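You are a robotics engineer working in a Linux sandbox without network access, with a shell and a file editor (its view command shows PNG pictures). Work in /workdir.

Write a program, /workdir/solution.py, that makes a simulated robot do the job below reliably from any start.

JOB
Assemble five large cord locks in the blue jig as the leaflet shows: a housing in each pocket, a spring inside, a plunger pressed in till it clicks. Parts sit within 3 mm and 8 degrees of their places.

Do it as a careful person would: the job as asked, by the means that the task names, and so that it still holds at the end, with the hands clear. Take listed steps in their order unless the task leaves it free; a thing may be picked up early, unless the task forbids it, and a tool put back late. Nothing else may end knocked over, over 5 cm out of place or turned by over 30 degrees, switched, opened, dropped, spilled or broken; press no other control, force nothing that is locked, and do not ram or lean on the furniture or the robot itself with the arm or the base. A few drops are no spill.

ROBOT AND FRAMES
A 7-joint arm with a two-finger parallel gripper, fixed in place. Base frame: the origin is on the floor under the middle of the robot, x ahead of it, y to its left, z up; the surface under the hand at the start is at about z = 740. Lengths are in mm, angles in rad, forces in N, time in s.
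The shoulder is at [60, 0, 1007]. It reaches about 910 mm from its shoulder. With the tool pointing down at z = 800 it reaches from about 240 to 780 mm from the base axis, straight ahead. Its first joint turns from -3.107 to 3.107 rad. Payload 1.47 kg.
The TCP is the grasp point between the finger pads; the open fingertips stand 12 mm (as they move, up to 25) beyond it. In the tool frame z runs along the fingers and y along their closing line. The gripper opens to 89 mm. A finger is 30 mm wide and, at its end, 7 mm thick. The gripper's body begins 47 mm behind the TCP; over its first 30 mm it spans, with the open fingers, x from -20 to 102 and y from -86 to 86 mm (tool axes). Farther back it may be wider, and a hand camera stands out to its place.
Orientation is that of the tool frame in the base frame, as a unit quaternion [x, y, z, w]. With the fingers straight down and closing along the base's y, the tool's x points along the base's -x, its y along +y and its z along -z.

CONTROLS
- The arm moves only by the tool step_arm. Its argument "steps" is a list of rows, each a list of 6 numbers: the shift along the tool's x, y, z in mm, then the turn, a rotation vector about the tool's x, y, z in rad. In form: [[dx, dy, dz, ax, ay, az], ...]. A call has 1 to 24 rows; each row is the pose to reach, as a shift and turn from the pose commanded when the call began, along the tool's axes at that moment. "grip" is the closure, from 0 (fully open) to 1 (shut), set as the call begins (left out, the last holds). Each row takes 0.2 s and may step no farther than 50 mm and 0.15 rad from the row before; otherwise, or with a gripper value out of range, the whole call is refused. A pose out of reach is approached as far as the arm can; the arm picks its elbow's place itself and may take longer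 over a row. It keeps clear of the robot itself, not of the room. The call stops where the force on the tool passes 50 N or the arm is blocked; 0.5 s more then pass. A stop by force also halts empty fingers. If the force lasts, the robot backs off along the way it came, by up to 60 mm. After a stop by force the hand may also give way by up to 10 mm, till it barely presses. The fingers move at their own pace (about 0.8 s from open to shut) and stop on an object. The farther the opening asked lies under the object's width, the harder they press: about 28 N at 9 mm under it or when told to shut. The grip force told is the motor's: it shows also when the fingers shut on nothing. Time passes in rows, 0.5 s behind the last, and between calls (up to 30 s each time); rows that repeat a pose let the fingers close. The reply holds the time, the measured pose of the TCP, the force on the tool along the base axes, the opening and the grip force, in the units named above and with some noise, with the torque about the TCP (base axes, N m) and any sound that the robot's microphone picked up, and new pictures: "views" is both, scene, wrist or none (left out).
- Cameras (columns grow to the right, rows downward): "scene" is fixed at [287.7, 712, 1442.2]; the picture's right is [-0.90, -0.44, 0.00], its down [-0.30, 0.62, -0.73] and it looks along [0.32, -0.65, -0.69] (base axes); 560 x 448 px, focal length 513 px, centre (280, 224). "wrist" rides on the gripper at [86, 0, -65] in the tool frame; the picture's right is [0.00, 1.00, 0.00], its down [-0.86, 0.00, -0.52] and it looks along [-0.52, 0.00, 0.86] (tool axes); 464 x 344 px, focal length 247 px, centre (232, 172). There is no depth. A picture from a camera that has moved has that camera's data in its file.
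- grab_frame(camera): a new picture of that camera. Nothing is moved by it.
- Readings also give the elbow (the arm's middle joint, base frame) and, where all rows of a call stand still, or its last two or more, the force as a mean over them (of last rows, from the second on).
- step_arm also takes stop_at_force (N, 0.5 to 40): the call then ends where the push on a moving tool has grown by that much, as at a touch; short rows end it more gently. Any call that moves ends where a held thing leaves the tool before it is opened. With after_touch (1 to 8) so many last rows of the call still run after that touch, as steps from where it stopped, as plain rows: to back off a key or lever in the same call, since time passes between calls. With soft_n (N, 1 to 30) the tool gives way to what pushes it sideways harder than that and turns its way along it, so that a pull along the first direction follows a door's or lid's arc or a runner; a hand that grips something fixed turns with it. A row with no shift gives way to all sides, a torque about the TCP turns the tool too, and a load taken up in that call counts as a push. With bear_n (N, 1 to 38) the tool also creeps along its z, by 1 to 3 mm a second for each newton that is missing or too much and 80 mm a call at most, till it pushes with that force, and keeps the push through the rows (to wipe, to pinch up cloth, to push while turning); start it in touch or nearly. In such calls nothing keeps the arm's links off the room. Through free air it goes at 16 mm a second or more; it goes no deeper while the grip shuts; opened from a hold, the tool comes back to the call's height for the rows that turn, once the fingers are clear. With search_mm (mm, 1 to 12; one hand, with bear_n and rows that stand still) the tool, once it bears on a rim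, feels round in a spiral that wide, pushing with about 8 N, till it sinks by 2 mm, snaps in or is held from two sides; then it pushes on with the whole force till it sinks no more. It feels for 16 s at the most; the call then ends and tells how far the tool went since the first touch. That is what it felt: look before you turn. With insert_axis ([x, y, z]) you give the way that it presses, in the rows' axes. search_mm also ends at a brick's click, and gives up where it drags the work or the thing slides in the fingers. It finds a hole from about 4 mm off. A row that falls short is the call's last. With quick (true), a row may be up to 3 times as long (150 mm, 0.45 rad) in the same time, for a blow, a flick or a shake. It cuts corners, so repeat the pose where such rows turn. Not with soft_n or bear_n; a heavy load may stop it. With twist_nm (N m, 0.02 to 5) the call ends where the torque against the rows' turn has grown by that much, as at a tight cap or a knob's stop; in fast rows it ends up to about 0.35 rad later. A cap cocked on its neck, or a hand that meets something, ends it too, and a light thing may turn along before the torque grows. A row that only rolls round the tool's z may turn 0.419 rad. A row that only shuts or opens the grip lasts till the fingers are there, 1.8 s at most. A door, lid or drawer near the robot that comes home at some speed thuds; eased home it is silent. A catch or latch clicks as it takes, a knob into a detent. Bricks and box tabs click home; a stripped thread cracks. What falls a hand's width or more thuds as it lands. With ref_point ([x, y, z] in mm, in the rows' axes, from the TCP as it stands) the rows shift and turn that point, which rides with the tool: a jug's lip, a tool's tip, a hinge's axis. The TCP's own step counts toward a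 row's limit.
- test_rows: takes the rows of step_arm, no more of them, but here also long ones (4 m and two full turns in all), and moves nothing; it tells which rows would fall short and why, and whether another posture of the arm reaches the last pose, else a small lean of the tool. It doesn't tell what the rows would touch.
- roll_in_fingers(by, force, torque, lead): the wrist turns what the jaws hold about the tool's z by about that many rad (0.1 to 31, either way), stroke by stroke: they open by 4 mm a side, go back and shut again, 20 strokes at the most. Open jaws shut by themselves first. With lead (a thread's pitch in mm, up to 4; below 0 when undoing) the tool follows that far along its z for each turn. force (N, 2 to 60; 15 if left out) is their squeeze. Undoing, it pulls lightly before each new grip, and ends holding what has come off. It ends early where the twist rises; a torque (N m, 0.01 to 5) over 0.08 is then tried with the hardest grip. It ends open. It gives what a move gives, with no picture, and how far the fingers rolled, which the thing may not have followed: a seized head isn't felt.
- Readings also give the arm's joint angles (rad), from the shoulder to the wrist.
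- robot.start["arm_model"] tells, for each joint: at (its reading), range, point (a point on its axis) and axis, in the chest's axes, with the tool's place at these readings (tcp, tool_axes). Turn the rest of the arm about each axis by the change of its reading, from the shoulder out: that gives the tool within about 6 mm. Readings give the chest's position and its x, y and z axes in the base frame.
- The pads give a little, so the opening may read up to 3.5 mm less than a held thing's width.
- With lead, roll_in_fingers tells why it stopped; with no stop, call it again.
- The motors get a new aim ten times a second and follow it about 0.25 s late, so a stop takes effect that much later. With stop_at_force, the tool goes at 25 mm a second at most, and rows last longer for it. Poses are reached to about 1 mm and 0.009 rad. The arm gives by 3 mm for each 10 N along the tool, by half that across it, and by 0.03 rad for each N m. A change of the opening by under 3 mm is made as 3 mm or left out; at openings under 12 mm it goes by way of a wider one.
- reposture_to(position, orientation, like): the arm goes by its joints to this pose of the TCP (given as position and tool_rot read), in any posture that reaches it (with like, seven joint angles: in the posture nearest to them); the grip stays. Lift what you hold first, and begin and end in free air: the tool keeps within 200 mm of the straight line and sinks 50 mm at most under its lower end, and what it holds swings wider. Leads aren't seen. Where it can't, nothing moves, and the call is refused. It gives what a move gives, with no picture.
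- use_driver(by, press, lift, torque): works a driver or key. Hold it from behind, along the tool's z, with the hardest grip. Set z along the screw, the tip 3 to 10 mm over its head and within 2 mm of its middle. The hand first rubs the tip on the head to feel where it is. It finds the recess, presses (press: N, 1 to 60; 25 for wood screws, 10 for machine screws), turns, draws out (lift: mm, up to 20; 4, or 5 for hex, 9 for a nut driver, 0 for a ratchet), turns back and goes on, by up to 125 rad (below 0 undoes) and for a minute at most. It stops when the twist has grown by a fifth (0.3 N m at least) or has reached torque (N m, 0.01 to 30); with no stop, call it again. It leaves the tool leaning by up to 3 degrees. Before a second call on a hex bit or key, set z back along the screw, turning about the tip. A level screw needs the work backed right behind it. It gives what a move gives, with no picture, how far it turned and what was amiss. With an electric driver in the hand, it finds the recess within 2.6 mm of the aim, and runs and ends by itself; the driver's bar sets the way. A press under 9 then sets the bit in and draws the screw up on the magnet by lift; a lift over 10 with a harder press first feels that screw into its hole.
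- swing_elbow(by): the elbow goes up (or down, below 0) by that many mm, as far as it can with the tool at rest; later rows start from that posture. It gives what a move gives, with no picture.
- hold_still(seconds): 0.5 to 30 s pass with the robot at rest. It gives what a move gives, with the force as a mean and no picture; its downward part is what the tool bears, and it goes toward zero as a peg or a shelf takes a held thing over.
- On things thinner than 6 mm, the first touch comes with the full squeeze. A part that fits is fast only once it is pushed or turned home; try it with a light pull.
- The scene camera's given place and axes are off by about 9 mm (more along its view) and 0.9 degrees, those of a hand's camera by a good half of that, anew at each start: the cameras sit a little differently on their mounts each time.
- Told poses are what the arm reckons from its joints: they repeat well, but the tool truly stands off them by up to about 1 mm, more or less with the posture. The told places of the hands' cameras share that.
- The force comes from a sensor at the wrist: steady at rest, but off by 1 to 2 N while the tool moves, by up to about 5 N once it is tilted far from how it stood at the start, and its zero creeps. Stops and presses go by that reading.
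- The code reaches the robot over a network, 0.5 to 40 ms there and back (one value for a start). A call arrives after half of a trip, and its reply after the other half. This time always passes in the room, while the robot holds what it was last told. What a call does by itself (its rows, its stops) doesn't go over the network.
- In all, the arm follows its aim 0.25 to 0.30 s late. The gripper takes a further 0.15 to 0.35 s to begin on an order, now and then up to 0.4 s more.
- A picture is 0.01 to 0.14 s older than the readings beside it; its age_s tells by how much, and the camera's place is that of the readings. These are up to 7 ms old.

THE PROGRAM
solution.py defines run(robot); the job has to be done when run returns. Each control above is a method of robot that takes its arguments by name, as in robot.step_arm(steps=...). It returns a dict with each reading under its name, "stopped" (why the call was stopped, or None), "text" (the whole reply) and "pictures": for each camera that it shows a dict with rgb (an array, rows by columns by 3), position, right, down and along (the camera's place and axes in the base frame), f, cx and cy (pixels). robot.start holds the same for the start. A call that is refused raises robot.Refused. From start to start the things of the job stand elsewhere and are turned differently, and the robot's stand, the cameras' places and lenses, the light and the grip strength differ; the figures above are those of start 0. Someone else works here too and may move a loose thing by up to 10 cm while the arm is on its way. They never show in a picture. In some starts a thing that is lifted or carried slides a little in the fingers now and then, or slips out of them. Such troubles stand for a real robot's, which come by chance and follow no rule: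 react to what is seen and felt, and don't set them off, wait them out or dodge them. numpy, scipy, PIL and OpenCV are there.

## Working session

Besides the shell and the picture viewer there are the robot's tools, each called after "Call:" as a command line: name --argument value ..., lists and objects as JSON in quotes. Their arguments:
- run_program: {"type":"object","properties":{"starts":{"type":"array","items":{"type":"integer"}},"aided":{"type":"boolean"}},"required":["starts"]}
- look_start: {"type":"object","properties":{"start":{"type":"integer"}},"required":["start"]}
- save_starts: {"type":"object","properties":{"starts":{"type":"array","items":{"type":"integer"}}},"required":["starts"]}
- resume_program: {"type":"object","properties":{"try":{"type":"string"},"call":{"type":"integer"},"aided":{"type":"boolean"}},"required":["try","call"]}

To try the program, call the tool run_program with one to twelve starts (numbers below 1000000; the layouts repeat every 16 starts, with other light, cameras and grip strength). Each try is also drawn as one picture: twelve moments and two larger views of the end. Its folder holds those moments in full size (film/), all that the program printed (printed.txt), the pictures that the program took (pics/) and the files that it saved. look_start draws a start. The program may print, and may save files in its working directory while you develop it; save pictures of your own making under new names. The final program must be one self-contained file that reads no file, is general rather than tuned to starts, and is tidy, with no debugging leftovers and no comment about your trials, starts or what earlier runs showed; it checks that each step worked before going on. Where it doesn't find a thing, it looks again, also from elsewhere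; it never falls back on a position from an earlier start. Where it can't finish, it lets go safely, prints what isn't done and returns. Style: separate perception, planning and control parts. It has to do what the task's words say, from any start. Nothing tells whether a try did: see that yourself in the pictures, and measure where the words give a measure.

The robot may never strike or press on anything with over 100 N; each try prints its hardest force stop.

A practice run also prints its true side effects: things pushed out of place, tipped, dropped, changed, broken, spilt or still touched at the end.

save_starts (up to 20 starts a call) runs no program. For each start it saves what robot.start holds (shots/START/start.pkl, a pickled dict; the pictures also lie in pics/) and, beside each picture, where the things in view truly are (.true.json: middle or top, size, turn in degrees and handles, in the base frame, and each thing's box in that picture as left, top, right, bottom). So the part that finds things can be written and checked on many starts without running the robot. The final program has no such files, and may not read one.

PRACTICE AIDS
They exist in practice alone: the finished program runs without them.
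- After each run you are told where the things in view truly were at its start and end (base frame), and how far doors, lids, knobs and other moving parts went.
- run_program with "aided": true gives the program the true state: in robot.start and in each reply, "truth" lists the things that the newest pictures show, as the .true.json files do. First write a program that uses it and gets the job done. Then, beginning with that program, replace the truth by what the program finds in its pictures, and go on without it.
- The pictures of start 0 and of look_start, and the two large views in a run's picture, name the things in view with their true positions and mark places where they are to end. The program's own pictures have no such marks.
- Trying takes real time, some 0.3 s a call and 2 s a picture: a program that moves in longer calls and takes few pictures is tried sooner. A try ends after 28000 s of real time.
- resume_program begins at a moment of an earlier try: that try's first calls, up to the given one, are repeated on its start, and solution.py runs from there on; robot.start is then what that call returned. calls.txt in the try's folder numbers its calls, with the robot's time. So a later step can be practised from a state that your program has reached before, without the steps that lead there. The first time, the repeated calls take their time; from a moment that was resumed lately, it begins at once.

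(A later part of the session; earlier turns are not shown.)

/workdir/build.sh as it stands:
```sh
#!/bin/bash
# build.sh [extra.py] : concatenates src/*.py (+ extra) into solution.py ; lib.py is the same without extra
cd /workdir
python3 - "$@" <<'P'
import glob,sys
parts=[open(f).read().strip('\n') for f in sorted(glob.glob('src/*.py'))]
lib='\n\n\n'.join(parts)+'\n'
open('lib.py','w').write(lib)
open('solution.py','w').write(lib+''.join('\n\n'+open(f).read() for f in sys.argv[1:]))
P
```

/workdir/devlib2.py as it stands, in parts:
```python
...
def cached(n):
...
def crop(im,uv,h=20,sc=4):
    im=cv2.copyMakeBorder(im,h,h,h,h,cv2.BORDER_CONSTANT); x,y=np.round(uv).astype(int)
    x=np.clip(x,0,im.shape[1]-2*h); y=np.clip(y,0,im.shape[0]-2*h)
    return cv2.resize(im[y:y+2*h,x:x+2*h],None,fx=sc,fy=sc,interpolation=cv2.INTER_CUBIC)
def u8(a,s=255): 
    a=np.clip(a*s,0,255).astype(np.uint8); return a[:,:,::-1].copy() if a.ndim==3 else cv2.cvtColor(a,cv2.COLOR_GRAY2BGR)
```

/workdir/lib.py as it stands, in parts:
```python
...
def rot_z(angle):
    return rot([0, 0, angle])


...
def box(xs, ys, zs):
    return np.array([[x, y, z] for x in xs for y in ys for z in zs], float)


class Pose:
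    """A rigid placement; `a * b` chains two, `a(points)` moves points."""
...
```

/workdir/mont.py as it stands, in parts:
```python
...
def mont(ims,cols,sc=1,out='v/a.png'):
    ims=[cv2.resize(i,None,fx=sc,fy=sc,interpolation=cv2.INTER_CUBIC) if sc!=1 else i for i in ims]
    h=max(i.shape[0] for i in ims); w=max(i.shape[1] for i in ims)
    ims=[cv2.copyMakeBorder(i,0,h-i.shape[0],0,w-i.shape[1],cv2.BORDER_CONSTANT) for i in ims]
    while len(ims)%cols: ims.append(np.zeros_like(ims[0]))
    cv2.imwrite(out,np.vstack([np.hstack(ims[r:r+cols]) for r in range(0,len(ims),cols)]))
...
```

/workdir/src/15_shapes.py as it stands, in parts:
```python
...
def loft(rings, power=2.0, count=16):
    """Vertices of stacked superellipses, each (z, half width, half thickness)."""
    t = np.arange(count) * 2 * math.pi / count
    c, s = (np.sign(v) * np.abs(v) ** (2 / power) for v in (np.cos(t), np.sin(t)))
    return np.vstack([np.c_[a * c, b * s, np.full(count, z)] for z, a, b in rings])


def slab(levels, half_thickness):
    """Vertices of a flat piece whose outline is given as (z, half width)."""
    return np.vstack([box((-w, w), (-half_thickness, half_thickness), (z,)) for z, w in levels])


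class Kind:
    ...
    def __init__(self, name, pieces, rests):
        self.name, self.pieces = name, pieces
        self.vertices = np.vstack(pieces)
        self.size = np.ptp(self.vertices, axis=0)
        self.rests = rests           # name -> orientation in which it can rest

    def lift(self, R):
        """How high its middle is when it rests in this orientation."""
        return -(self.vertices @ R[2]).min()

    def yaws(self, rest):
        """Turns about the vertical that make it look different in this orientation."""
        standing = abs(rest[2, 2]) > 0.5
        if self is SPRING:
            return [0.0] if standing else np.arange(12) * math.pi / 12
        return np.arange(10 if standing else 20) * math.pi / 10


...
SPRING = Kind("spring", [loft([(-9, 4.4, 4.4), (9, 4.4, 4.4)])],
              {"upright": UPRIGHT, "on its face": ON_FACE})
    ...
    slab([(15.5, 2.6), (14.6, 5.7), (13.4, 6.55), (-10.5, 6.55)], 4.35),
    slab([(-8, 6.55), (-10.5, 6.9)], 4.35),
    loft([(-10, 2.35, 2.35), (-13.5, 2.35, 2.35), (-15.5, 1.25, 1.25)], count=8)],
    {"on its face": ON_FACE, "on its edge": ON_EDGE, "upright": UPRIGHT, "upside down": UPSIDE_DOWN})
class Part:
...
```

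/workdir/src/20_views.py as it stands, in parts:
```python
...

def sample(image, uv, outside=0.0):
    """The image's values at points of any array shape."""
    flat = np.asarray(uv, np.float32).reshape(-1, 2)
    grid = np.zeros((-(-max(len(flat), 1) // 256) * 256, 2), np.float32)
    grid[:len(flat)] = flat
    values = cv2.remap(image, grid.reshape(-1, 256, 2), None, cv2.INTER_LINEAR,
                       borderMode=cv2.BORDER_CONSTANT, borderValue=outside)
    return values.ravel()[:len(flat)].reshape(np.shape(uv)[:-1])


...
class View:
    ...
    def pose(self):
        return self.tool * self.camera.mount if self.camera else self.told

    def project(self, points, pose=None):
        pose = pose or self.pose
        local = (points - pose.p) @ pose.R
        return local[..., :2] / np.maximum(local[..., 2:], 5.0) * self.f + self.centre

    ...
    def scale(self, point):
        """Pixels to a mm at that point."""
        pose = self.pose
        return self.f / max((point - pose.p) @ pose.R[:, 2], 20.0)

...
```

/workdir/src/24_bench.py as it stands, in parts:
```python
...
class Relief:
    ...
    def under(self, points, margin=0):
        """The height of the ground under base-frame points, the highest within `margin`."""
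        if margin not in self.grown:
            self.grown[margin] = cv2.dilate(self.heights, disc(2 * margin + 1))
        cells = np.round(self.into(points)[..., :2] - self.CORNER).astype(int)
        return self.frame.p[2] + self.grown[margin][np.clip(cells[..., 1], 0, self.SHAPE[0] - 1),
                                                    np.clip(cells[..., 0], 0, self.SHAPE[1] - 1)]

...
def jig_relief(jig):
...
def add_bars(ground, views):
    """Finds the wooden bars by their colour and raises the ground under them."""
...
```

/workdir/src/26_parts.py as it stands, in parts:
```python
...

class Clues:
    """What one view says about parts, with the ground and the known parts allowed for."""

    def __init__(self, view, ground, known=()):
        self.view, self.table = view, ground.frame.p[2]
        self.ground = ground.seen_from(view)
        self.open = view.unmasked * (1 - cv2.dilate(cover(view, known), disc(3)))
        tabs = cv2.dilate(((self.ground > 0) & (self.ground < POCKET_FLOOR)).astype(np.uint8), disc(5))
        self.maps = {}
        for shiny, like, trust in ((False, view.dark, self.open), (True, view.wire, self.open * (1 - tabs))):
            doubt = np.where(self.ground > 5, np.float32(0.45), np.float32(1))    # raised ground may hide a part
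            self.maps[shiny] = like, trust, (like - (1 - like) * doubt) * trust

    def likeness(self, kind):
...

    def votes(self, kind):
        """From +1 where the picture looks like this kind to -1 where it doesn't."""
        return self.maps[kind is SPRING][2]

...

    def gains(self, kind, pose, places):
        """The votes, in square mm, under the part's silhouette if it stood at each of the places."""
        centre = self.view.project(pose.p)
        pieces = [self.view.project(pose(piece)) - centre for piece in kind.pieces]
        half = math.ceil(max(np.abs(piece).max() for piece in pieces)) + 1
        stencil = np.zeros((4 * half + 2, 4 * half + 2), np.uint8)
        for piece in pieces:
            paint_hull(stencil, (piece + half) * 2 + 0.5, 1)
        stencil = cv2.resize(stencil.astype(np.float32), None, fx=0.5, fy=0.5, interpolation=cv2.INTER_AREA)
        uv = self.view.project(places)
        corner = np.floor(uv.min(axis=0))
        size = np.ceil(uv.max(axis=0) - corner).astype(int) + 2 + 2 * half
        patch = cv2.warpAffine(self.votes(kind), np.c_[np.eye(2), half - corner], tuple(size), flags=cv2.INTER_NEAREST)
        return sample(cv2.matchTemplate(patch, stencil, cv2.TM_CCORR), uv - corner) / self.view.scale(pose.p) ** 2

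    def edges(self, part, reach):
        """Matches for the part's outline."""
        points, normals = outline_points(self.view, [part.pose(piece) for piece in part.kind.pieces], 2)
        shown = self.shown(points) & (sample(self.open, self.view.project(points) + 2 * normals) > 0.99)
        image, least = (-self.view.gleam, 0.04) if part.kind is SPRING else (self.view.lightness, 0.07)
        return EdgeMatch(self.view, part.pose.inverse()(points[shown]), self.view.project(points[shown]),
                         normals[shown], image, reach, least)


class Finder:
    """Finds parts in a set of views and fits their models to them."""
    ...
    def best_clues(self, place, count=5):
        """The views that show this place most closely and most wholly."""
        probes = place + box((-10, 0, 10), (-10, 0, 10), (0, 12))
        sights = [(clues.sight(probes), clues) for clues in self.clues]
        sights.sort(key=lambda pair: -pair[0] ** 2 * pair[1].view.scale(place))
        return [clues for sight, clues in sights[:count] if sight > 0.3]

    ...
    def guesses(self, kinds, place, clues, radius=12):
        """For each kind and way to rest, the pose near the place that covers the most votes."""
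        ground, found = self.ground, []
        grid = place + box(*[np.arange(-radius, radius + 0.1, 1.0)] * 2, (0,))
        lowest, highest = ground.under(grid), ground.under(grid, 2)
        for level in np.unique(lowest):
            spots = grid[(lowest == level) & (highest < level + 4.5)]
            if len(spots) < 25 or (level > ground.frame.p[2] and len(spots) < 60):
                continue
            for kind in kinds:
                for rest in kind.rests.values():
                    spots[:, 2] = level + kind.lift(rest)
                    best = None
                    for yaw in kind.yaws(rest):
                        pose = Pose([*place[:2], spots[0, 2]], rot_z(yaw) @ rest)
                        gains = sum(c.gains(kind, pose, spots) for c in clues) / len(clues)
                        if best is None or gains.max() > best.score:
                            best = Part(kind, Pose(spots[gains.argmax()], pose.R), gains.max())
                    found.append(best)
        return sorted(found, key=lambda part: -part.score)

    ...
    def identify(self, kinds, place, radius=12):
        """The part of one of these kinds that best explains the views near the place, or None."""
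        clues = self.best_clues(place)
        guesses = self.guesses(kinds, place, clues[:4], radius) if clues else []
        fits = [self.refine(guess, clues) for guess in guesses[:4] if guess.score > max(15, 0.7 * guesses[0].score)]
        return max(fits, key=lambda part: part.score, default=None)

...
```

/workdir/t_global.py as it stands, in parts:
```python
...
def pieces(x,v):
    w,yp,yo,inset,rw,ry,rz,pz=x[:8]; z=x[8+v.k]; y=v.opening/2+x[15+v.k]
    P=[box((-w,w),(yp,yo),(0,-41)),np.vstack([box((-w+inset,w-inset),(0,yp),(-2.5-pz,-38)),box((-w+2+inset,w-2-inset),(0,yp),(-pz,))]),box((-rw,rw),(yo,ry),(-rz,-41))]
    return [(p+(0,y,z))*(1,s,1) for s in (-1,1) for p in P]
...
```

```bash
cd /workdir && python3 - <<'E'
p='src/26_parts.py'; s=open(p).read()
a=s.index('    def gains('); b=s.index('    def edges(')
s=s[:a]+'''    def gains(self, kind, turns, places):
        """The votes, in square mm, under the part's silhouette: a row for each
        orientation, a column for each place."""
        middle, uv = places.mean(axis=0), self.view.project(places).astype(np.float32)
        total = 0
        for piece in kind.bulk:
            outlines = self.view.project(piece @ turns.transpose(0, 2, 1) + middle) - self.view.project(middle)
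            top, bottom = outlines[..., 1].min(axis=1), outlines[..., 1].max(axis=1)
            count = 6 + int((bottom - top).max() / 4)
            ys = top[:, None] + (bottom - top)[:, None] * (np.arange(count) + 0.5) / count
            for side in (-1, 1):
                extents = (outlines @ (SIDEWAYS * (side, 1)).T).max(axis=1)
                xs = side * ((extents[:, None] - ys[..., None] * SIDEWAYS[:, 1]) / SIDEWAYS[:, 0]).min(axis=2)
                ends = np.stack([xs - 0.5, ys], axis=-1).astype(np.float32)[:, :, None] + uv
                sums = sample(self.running_votes(kind), ends, border=cv2.BORDER_REPLICATE).sum(axis=1)
                total = total + side * sums * ((bottom - top) / count)[:, None]
        return total / self.view.scale(middle) ** 2

'''+s[b:]
s=s.replace('''            self.maps[shiny] = like, trust, (like - (1 - like) * doubt) * trust
''','''            votes = cv2.copyMakeBorder(((like - (1 - like) * doubt) * trust)[1:-1, 1:], 1, 1, 1, 0, cv2.BORDER_CONSTANT)
            self.maps[shiny] = like, trust, np.cumsum(votes, axis=1)
''')
s=s.replace('''    def votes(self, kind):
        """From +1 where the picture looks like this kind to -1 where it doesn't."""''','''    def running_votes(self, kind):
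        """Sums along each row of +1 where the picture looks like this kind and -1 where it doesn't."""''')
s=s.replace('''class Clues:''','''SIDEWAYS = np.array([[math.cos(a), math.sin(a)] for a in np.radians(np.arange(-87, 88, 6))])


class Clues:''')
a=s.index('        grid = place + box('); b=s.index('        return sorted(found')
s=s[:a]+'''        pitch = 1.0 if kinds[0] is SPRING else 1.5
        grid = place + box(*[np.arange(-radius, radius + 0.1, pitch)] * 2, (0,))
        lowest, highest = ground.under(grid), ground.under(grid, 2)
        for level in np.unique(lowest):
            spots = grid[(lowest == level) & (highest < level + 4.5)]
            if len(spots) * pitch ** 2 < 40:
                continue
            for kind in kinds:
                for rest in kind.rests.values():
                    spots[:, 2] = level + kind.lift(rest)
                    turns = np.array([rot_z(yaw) @ rest for yaw in kind.yaws(rest)])
                    gains = sum(c.gains(kind, turns, spots) for c in clues) / len(clues)
                    i, j = np.unravel_index(gains.argmax(), gains.shape)
                    found.append(Part(kind, Pose(spots[j], turns[i]), gains[i, j]))
'''+s[b:]
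open(p,'w').write(s)
p='src/20_views.py'; s=open(p).read()
s=s.replace("def sample(image, uv, outside=0.0):","def sample(image, uv, outside=0.0, border=cv2.BORDER_CONSTANT):").replace("borderMode=cv2.BORDER_CONSTANT, borderValue=outside","borderMode=border, borderValue=outside")
open(p,'w').write(s)
p='src/15_shapes.py'; s=open(p).read()
s=s.replace("        self.vertices = np.vstack(pieces)\n","        self.vertices, self.bulk = np.vstack(pieces), pieces[:2]\n")
s=s.replace('''    slab([(-8, 6.55), (-10.5, 6.9)], 4.35),
    loft([(-10, 2.35, 2.35), (-13.5, 2.35, 2.35), (-15.5, 1.25, 1.25)], count=8)],''','''    loft([(-10.5, 2.35, 2.35), (-13.5, 2.35, 2.35), (-15.5, 1.25, 1.25)], count=8),
    slab([(-8, 6.55), (-10.5, 6.9)], 4.35)],''')
open(p,'w').write(s)
E
./build.sh; export OMP_NUM_THREADS=1 OPENBLAS_NUM_THREADS=1; timeout 400 python3 -m cProfile -s tottime t_find.py 14 | head -14 | cut -c1-400
cat > t2.py <<'E'
from devlib2 import *
from mont import *
D,V,cam,k,jig=cached(14); g=jig_relief(jig); S=V['survey']+V['jig'][:7]; add_bars(g,S); F=Finder(S,g)
ims=[]
for t in D['things']:
    if 'spring' in t['name']:
        c=np.array(t['centre']); cl=F.best_clues(c)
        p=F.identify([SPRING],c); print(c,p and (p.pose.p,p.score,p.detail),[(round(x.score),x.pose.p) for x in F.guesses([SPRING],c,cl)])
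        for x in cl: ims+=[crop(u8(x.view.colour,130),x.view.project(c),22,3),crop(u8(x.view.wire),x.view.project(c),22,3)]
        ims+=[ims[0]*0]*(10-2*len(cl))
mont(ims,10)
E
python3 t2.py
```

```text
14 24s {'h': (0.67, 0.81), 's': (0.57, 0.57), 'p': (0.61, 0.91)} MISSED [('large spring', [414.0, -190.0, 749.0]), ('large spring', [639.0, -382.0, 749.0]), ('large spring', [485.0, -303.0, 749.0]), ('large spring', [730.0, -57.0, 749.0])] false: s/face[-281,208,4] 0.43 h/down[297,50,18] 0.43 s/face[-292,208,4] 0.30 p/edge[-330,170,7] 0.26
         2776602 function calls (2757566 primitive calls) in 24.702 seconds

   Ordered by: internal time

   ncalls  tottime  percall  cumtime  percall filename:lineno(function)
     1670    4.876    0.003    8.998    0.005 lib.py:782(gains)
    47027    2.238    0.000    2.238    0.000 {Rodrigues}
    21308    2.203    0.000    2.203    0.000 {remap}
      570    1.981    0.003    1.981    0.003 {warpPerspective}
    85250    1.426    0.000    1.426    0.000 {method 'reduce' of 'numpy.ufunc' objects}
    59384    1.416    0.000    2.356    0.000 lib.py:274(project)
   109903    0.898    0.000    0.936    0.000 lib.py:74(__call__)
     2351    0.709    0.000    1.849    0.001 lib.py:366(outline)
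[ 414. -190.  749.] None [(-21, array([ 414. , -190. ,  749.9])), (-73, array([ 410. , -190. ,  745.3]))]
[ 639. -382.  749.] None [(-40, array([ 639. , -382. ,  749.9])), (-88, array([ 639. , -383. ,  745.3]))]
[ 485. -303.  749.] None [(-9, array([ 485. , -303. ,  749.9])), (-60, array([ 485. , -305. ,  745.3]))]
[730. -57. 749.] None [(-81, array([731. , -57. , 749.9])), (-127, array([735. , -55. , 745.3]))]
[660. -23. 761.] (array([659.83, -23.05, 761.78]), 0.5622970393399442, (np.float64(0.8652482269503546), np.float64(0.6498678897289519), np.float64(0.0))) [(51, array([660. , -23. , 761.9])), (14, array([661. , -22. , 757.3]))]
```

View /workdir/v/a.png

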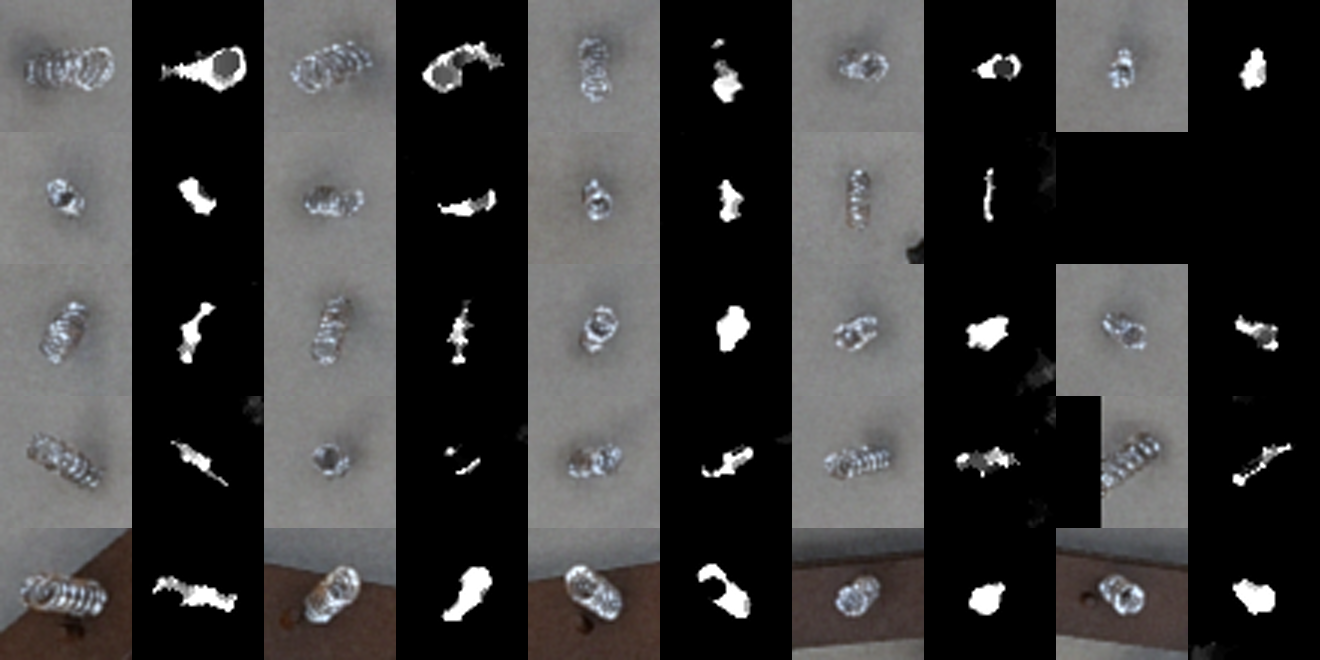

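```bash
cd /workdir && ls && wc -l src/*.py
```

```text
__pycache__
build.sh
cal0.pkl
calj.pkl
devlib.py
devlib2.py
explib.py
fitfing.py
fitjig.py
fitlib.py
fitparts.py
lib.py
mont.py
pics
runs
shots
simik.py
solution.py
src
start0
t1.py
t2.py
t_find.py
t_global.py
t_jig.py
v
x_data.py
   15 src/00_head.py
   75 src/10_geometry.py
  120 src/15_shapes.py
  221 src/20_views.py
  122 src/22_jig.py
  177 src/24_bench.py
  164 src/26_parts.py
  158 src/30_kinematics.py
   93 src/40_arm.py
   40 src/45_pilot.py
 1185 total
```

```bash
cd /workdir && cat src/00_head.py src/10_geometry.py src/15_shapes.py src/20_views.py
```

```text
"""Assemble five large cord locks in the blue jig (lengths in mm, angles in rad, forces in N).

Perception  finds the jig, calibrates the hand camera on it and on the fingers,
            and fits models of the parts to the pictures.
Planning    picks grasps, places to regrasp and routes, over a height map of the bench.
Control     moves, grips, inserts and presses, and checks each step before the next.
"""

import itertools
import math
from functools import cached_property

import cv2
import numpy as np
from scipy.spatial.transform import Rotation
# ======================================================================
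# Geometry
# ======================================================================

UP = np.array([0.0, 0.0, 1.0])


def rot(vector):
    """Rotation matrix of a rotation vector."""
    return cv2.Rodrigues(np.asarray(vector, float))[0]


def rotvec(matrix):
    return Rotation.from_matrix(matrix).as_rotvec()


def rot_x(angle):
    return rot([angle, 0, 0])


def rot_y(angle):
    return rot([0, angle, 0])


def rot_z(angle):
    return rot([0, 0, angle])


def unit(vector):
    return vector / np.linalg.norm(vector, axis=-1, keepdims=True)


def heading(vector):
    return math.atan2(vector[1], vector[0])


def wrap(angle, period=2 * math.pi):
    return (angle + period / 2) % period - period / 2


def hand_axes(yaw, tilt=0.0):
    """Tool orientation with the camera's side toward `yaw`; with a positive
    tilt the fingers point that way too and the camera rides on top."""
    return rot_z(yaw) @ rot_y(-tilt) @ np.diag([1.0, -1.0, -1.0])


def box(xs, ys, zs):
    return np.array([[x, y, z] for x in xs for y in ys for z in zs], float)


class Pose:
    """A rigid placement; `a * b` chains two, `a(points)` moves points."""

    def __init__(self, p=(0, 0, 0), R=np.eye(3)):
        self.p, self.R = np.array(p, float), np.array(R, float)

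    def __call__(self, points):
        return np.asarray(points) @ self.R.T + self.p

    def __mul__(self, other):
        return Pose(self(other.p), self.R @ other.R)

    def inverse(self):
        return Pose(-self.p @ self.R, self.R.T)

    def shifted(self, shift):
        return Pose(self.p + shift, self.R)

    def nudged(self, step):
        """Shifted by step[:3] and turned about its own origin by step[3:]."""
        return Pose(self.p + step[:3], rot(step[3:6]) @ self.R)

    def gap(self, other):
        """The step that `nudged` needs to get to the other pose."""
        return np.r_[other.p - self.p, rotvec(other.R @ self.R.T)]
# ======================================================================
# Shapes of the things and of the hand
# ======================================================================

TABLE_Z = 740.0                      # about; the jig's fit gives the true height
JIG_SIZE = (235.6, 39.7, 22.0)
POCKET_XS = (-92.0, -46.0, 0.0, 46.0, 92.0)
POCKET_SIZE = (29.8, 18.8)
POCKET_FLOOR = 6.0                   # heights are above the table
POCKET_CHAMFER = 1.5
BAR_SIZE = (230.0, 29.5, 12.0)
LOW_THINGS, TALL_THINGS = 48, 125    # heights allowed for the things beside the work
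MOUTH_HEIGHT = 42.0                  # of a seated housing
PLUNGER_TOP = 54.0                   # of a plunger that rests on its spring
FULL_OPENING = 89.0
FINGER_HALF_WIDTH = 15.7


def loft(rings, power=2.0, count=16):
    """Vertices of stacked superellipses, each (z, half width, half thickness)."""
    t = np.arange(count) * 2 * math.pi / count
    c, s = (np.sign(v) * np.abs(v) ** (2 / power) for v in (np.cos(t), np.sin(t)))
    return np.vstack([np.c_[a * c, b * s, np.full(count, z)] for z, a, b in rings])


def slab(levels, half_thickness):
    """Vertices of a flat piece whose outline is given as (z, half width)."""
    return np.vstack([box((-w, w), (-half_thickness, half_thickness), (z,)) for z, w in levels])


class Kind:
    """A kind of part, as convex pieces about its middle: x is its width, y its
    thickness and z points up in the finished lock."""

    def __init__(self, name, pieces, rests):
        self.name, self.pieces = name, pieces
        self.vertices, self.bulk = np.vstack(pieces), pieces[:2]
        self.size = np.ptp(self.vertices, axis=0)
        self.rests = rests           # name -> orientation in which it can rest

    def lift(self, R):
        """How high its middle is when it rests in this orientation."""
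        return -(self.vertices @ R[2]).min()

    def yaws(self, rest):
        """Turns about the vertical that make it look different in this orientation."""
        standing = abs(rest[2, 2]) > 0.5
        if self is SPRING:
            return [0.0] if standing else np.arange(12) * math.pi / 12
        return np.arange(10 if standing else 20) * math.pi / 10


UPRIGHT, ON_FACE, ON_EDGE, UPSIDE_DOWN = np.eye(3), rot_x(math.pi / 2), rot_y(math.pi / 2), rot_x(math.pi)

HOUSING = Kind("housing", [loft(
    [(-18, 8.6, 6.1), (-15, 10.8, 7.9), (-10, 12.95, 8.45), (-4, 13.9, 8.85), (2, 14.1, 8.95),
     (8, 13.65, 8.95), (14, 12.0, 8.55), (18, 10.5, 7.5)], power=4.4, count=24)],
    {"upright": UPRIGHT, "on its face": ON_FACE, "on its edge": ON_EDGE, "upside down": UPSIDE_DOWN})
SPRING = Kind("spring", [loft([(-9, 4.4, 4.4), (9, 4.4, 4.4)])],
              {"upright": UPRIGHT, "on its face": ON_FACE})
PLUNGER = Kind("plunger", [
    slab([(15.5, 2.6), (14.6, 5.7), (13.4, 6.55), (-10.5, 6.55)], 4.35),
    loft([(-10.5, 2.35, 2.35), (-13.5, 2.35, 2.35), (-15.5, 1.25, 1.25)], count=8),
    slab([(-8, 6.55), (-10.5, 6.9)], 4.35)],
    {"on its face": ON_FACE, "on its edge": ON_EDGE, "upright": UPRIGHT, "upside down": UPSIDE_DOWN})


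class Part:
    def __init__(self, kind, pose, score=0.0):
        self.kind, self.pose, self.score = kind, pose, score

    @property
    def vertices(self):
        return self.pose(self.kind.vertices)


def finger_reach(opening):
    """How far the fingertips stand beyond the TCP: they move on an arc."""
    return float(np.interp(opening, (0, 8, 18, 27, 36, 50, 60, 70, 80, 88.8),
                           (23.3, 23.85, 24.06, 23.87, 23.3, 21.7, 19.9, 17.53, 14.5, 11.16)))


def finger_pieces(opening):
    """Convex pieces of both fingers in the tool frame: plate, pad, rib and link."""
    w = FINGER_HALF_WIDTH
    pieces = [box((-w, w), (1.5, 6.8), (-1.2, -42)),
              np.vstack([box((0.8 - w, w - 0.8), (0, 1.5), (-2.5, -39)), box((2.8 - w, w - 2.8), (0, 1.5), (0,))]),
              box((-7.7, 7.7), (6.8, 13.8), (-10.3, -42)),
              np.vstack([box((-19, 19), (4, 18), (-41,)), box((-19, 19), (-6, 26), (-80,))])]
    root = np.array([0, 0.1 + 0.502 * opening, finger_reach(opening)])
    return [(piece + root) * (1, side, 1) for side in (-1, 1) for piece in pieces]


def box_skin(xs, ys, zs, step):
    """Points that cover the faces of a box."""
    axes = [np.linspace(a, b, max(2, math.ceil(abs(b - a) / step) + 1)) for a, b in (xs, ys, zs)]
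    points = box(*axes)
    return points[np.any([(points[:, i] == a[0]) | (points[:, i] == a[-1]) for i, a in enumerate(axes)], axis=0)]


def finger_points(opening, step=2.5):
    """Points on the ends of the fingers, in the tool frame."""
    w = FINGER_HALF_WIDTH
    one = np.vstack([box_skin((-w, w), (0, 7), (0, -30), step), box_skin((-8, 8), (7, 14), (-10, -30), step)])
    one += (0, 0.502 * opening, finger_reach(opening))
    return np.vstack([one, one * (1, -1, 1)])


def body_points(opening):
    """Points on the rest of the hand and on its camera, in the tool frame."""
    root, wide, tip = opening / 2 + 20, max(opening / 2 + 42, 56), finger_reach(opening)
    return np.vstack([box_skin((-19, 19), (-root, root), (tip - 30, -47), 12),
                      box_skin((-22, 22), (-wide, wide), (-47, -77), 15),
                      box_skin((-40, 40), (-58, 58), (-77, -160), 20),
                      box_skin((-15, 15), (-17, 17), (-30, 0), 10) @ rot_y(-0.54).T + (86, 0, -65),
                      box_skin((40, 95), (-8, 8), (-90, -135), 15)])


def hand_points(opening, step=2.5):
    return np.vstack([finger_points(opening, step), body_points(opening)])
# ======================================================================
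# Perception: pictures and outlines
# ======================================================================

def sample(image, uv, outside=0.0, border=cv2.BORDER_CONSTANT):
    """The image's values at points of any array shape."""
    flat = np.asarray(uv, np.float32).reshape(-1, 2)
    grid = np.zeros((-(-max(len(flat), 1) // 256) * 256, 2), np.float32)
    grid[:len(flat)] = flat
    values = cv2.remap(image, grid.reshape(-1, 256, 2), None, cv2.INTER_LINEAR,
                       borderMode=border, borderValue=outside)
    return values.ravel()[:len(flat)].reshape(np.shape(uv)[:-1])


def disc(size):
    return cv2.getStructuringElement(cv2.MORPH_ELLIPSE, (size, size))


def ramp(values, zero, one):
    return np.clip((values - zero) / (one - zero), 0, 1).astype(np.float32)


def paint_hull(image, uv, value):
    cv2.fillConvexPoly(image, cv2.convexHull(np.round(np.asarray(uv) * 16).astype(np.int32)), value, cv2.LINE_8, 4)


class Camera:
    """The hand camera's place on the tool: as told at first, then as calibrated."""

    def __init__(self, start):
        self.mount = tool_pose(start).inverse() * camera_pose(start["pictures"]["wrist"])


def tool_pose(reading):
    return Pose(reading["position"], Rotation.from_quat(reading["tool_rot"]).as_matrix())


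def camera_pose(picture):
    axes = np.c_[picture["right"], picture["down"], picture["along"]]
    return Pose(picture["position"], Rotation.from_matrix(axes).as_matrix())


class View:
    """A picture, the place it was taken from and the maps made from it.
    With a `camera` it is the hand camera's picture, else the scene camera's."""

    def __init__(self, reading, camera=None):
        picture = reading["pictures"]["wrist" if camera else "scene"]
        self.rgb, self.f, self.size = picture["rgb"], picture["f"], picture["rgb"].shape[1::-1]
        self.centre = np.array([picture["cx"], picture["cy"]]) - 0.5
        self.camera, self.told = camera, camera_pose(picture)
        self.tool, self.opening = tool_pose(reading), reading["opening"]

    @property
    def pose(self):
        return self.tool * self.camera.mount if self.camera else self.told

    def project(self, points, pose=None):
        pose = pose or self.pose
        local = (points - pose.p) @ pose.R
        return local[..., :2] / np.maximum(local[..., 2:], 5.0) * self.f + self.centre

    def on_plane(self, uv, z):
        """The points at height z that these pixels show."""
        pose = self.pose
        rays = np.c_[(uv - self.centre) / self.f, np.ones(len(uv))] @ pose.R.T
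        return pose.p + rays * ((z - pose.p[2]) / np.minimum(rays[:, 2], -1e-3))[:, None]

    def homography(self, origin, x_step, y_step):
        """From the cells of a flat grid to pixels."""
        pose = self.pose
        lens = np.array([[self.f, 0, self.centre[0]], [0, self.f, self.centre[1]], [0, 0, 1]])
        return lens @ pose.R.T @ np.c_[x_step, y_step, origin - pose.p]

    def scale(self, point):
        """Pixels to a mm at that point."""
        pose = self.pose
        return self.f / max((point - pose.p) @ pose.R[:, 2], 20.0)

    @cached_property
    def unmasked(self):
        """1 where the hand hides nothing."""
        mask = np.ones(self.rgb.shape[:2], np.uint8)
        if self.camera:
            for piece in finger_pieces(self.opening):
                paint_hull(mask, self.project(piece, self.camera.mount), 0)
        return cv2.erode(mask, disc(5)).astype(np.float32)

    @cached_property
    def colour(self):
        """The picture as shares of the bare table's colour nearby."""
        image = self.rgb.astype(np.float32) + 1
        small = cv2.resize(image, None, fx=0.25, fy=0.25, interpolation=cv2.INTER_AREA)
        value = small.max(axis=2)
        pale = (small.min(axis=2) > 0.62 * value) & (value > 0.7 * np.percentile(value, 70))
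        typical = np.median(small[pale] if pale.any() else small.reshape(-1, 3), axis=0)
        share = small / typical
        bare = (np.ptp(share, axis=2) < 0.12) & (share.mean(axis=2) > 0.7) & (share.mean(axis=2) < 1.4)
        weight = cv2.GaussianBlur(bare.astype(np.float32), (0, 0), 7)[..., None]
        level = (cv2.GaussianBlur(small * bare[..., None], (0, 0), 7) + 0.03 * typical) / (weight + 0.03)
        return image / cv2.resize(level, self.size)

    @cached_property
    def value(self):
        return self.colour.max(axis=2)

    @cached_property
    def blueness(self):
        return self.colour[..., 2] - self.colour[..., 0]

    @cached_property
    def redness(self):
        return -cv2.GaussianBlur(self.blueness, (0, 0), 0.8) / (cv2.GaussianBlur(self.value, (0, 0), 0.8) + 0.1)

    @cached_property
    def dark(self):
        """1 for black plastic, 0 for table, wood and jig."""
        return ramp(self.value, 0.8, 0.56) * ramp(self.redness, 0.13, 0.05) * ramp(self.redness, -0.42, -0.26)

    @cached_property
    def gleam(self):
        """Brightness that leaves out the jig's blue, with the gaps between a spring's coils filled."""
        pale = np.minimum(self.colour[..., 2], self.colour[..., 0] + 0.15)
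        return cv2.morphologyEx(cv2.GaussianBlur(pale, (0, 0), 0.6), cv2.MORPH_CLOSE, disc(7))

    @cached_property
    def wire(self):
        """1 for small things that gleam more than the table, as springs do."""
        around = np.maximum(cv2.morphologyEx(self.gleam, cv2.MORPH_OPEN, disc(25)) + 0.03, 0.93)
        return ramp(self.gleam - around, 0.03, 0.21)

    @cached_property
    def lightness(self):
        """Rises from black plastic to anything else, dark wood too."""
        return self.value + np.abs(self.blueness)

    @cached_property
    def stuff(self):
        """1 where something other than the table shows, be it lit or shaded."""
        colour = cv2.GaussianBlur(self.colour, (0, 0), 1.0)
        odd = (colour.max(axis=2) < 0.45) | (np.ptp(colour, axis=2) > 0.24 * colour.max(axis=2)) | (self.wire > 0.6)
        return cv2.morphologyEx(odd.astype(np.float32), cv2.MORPH_CLOSE, disc(19))

    @cached_property
    def blue(self):
        r, g, b = cv2.split(cv2.GaussianBlur(self.colour, (0, 0), 0.7))
        return ((b - r > 0.35 * b) & (b - r > 0.12) & (b > g)).astype(np.uint8)


def outline(pieces, spacing):
    """Points on the joint outline of projected convex pieces. Each lies between
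    vertices i and j (counted through all pieces), the share w along; returns
    i, j, w and the outward normals."""
    hulls = []
    for uv in pieces:
        order = cv2.convexHull(uv.astype(np.float32), returnPoints=False)[:, 0]
        sides = np.roll(uv[order], -1, axis=0) - uv[order]
        lengths = np.linalg.norm(sides, axis=1) + 1e-9
        hulls.append((order, lengths, np.c_[sides[:, 1], -sides[:, 0]] / lengths[:, None]))
    found, first = [], 0
    for uv, (order, lengths, normals) in zip(pieces, hulls):
        ends = np.cumsum(lengths)
        along = np.arange(spacing / 2, ends[-1], spacing)
        side = np.searchsorted(ends, along)
        i, j, w = order[side], np.roll(order, -1)[side], (1 - (ends[side] - along) / lengths[side])[:, None]
        probes = uv[i] * (1 - w) + uv[j] * w + 0.7 * normals[side]
        free = np.ones(len(side), bool)
        for other, (other_order, _, other_normals) in zip(pieces, hulls):
            if other is not uv:
                free &= (probes @ other_normals.T - (other[other_order] * other_normals).sum(axis=1)).max(axis=1) > 0
        found.append((i[free] + first, j[free] + first, w[free], normals[side][free]))
        first += len(uv)
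    return [np.concatenate(column) for column in zip(*found)]


def outline_points(view, pieces, spacing, pose=None):
    """The points of the pieces that make their outline, and its normals."""
    i, j, w, normals = outline([view.project(piece, pose) for piece in pieces], spacing)
    vertices = np.vstack(pieces)
    return vertices[i] * (1 - w) + vertices[j] * w, normals


def find_edges(image, uv, normals, reach):
    """Where the image rises most along each normal, within `reach` pixels, and how steeply."""
    steps = np.arange(-reach - 1, reach + 1.01, 0.5)
    across = normals[:, ::-1] * (-1, 1)
    lines = uv[:, None] + normals[:, None] * steps[:, None]
    profile = sum(sample(image, lines + k * across[:, None], np.nan) for k in (-1, 0, 1)) / 3
    slope, steps = np.nan_to_num(profile[:, 2:] - profile[:, :-2]), steps[2:-2]
    before, middle, after = slope[:, :-2], slope[:, 1:-1], slope[:, 2:]
    merit = np.where((middle >= after) & (middle > before), middle * np.exp(-0.6 * (steps / reach) ** 2), 0)
    best = merit.argmax(axis=1)
    a, b, c = (values[np.arange(len(uv)), best] for values in (before, middle, after))
    offset = steps[best] + np.clip(0.25 * (a - c) / np.minimum(a - 2 * b + c, -1e-6), -0.25, 0.25)
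    return uv + normals * offset[:, None], np.where(merit.max(axis=1, initial=0) > 0, b, 0)


class EdgeMatch:
    """Points of a model, each with the edge that was found near it in a view."""

    def __init__(self, view, points, uv, normals, image, reach, least):
        found, strength = find_edges(image, uv, normals, reach)
        good = strength > least
        self.view, self.points, self.normals, self.found = view, points[good], normals[good], found[good]
        self.asked = len(points)

    def errors(self, pose, camera=None):
        return ((self.view.project(pose(self.points), camera) - self.found) * self.normals).sum(axis=1)


def solve(errors, start, spread, stiffness=1e-3):
    """Robust least squares by a few Gauss-Newton steps. Errors well over `spread`
    count little; each unknown times its `stiffness` counts as one more error."""
    x = np.array(start, float)
    pull = np.diag(np.broadcast_to(stiffness, x.shape) ** 2.0)
    for _ in range(4):
        now = errors(x)
        slopes = np.array([(errors(x + 1e-4 * step) - now) / 1e-4 for step in np.eye(len(x))]).T
        weight = 1 / (1 + (now / spread) ** 2)
        x -= np.linalg.solve(slopes.T * weight @ slopes + pull, slopes.T @ (weight * now) + pull @ x)
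    return x
```

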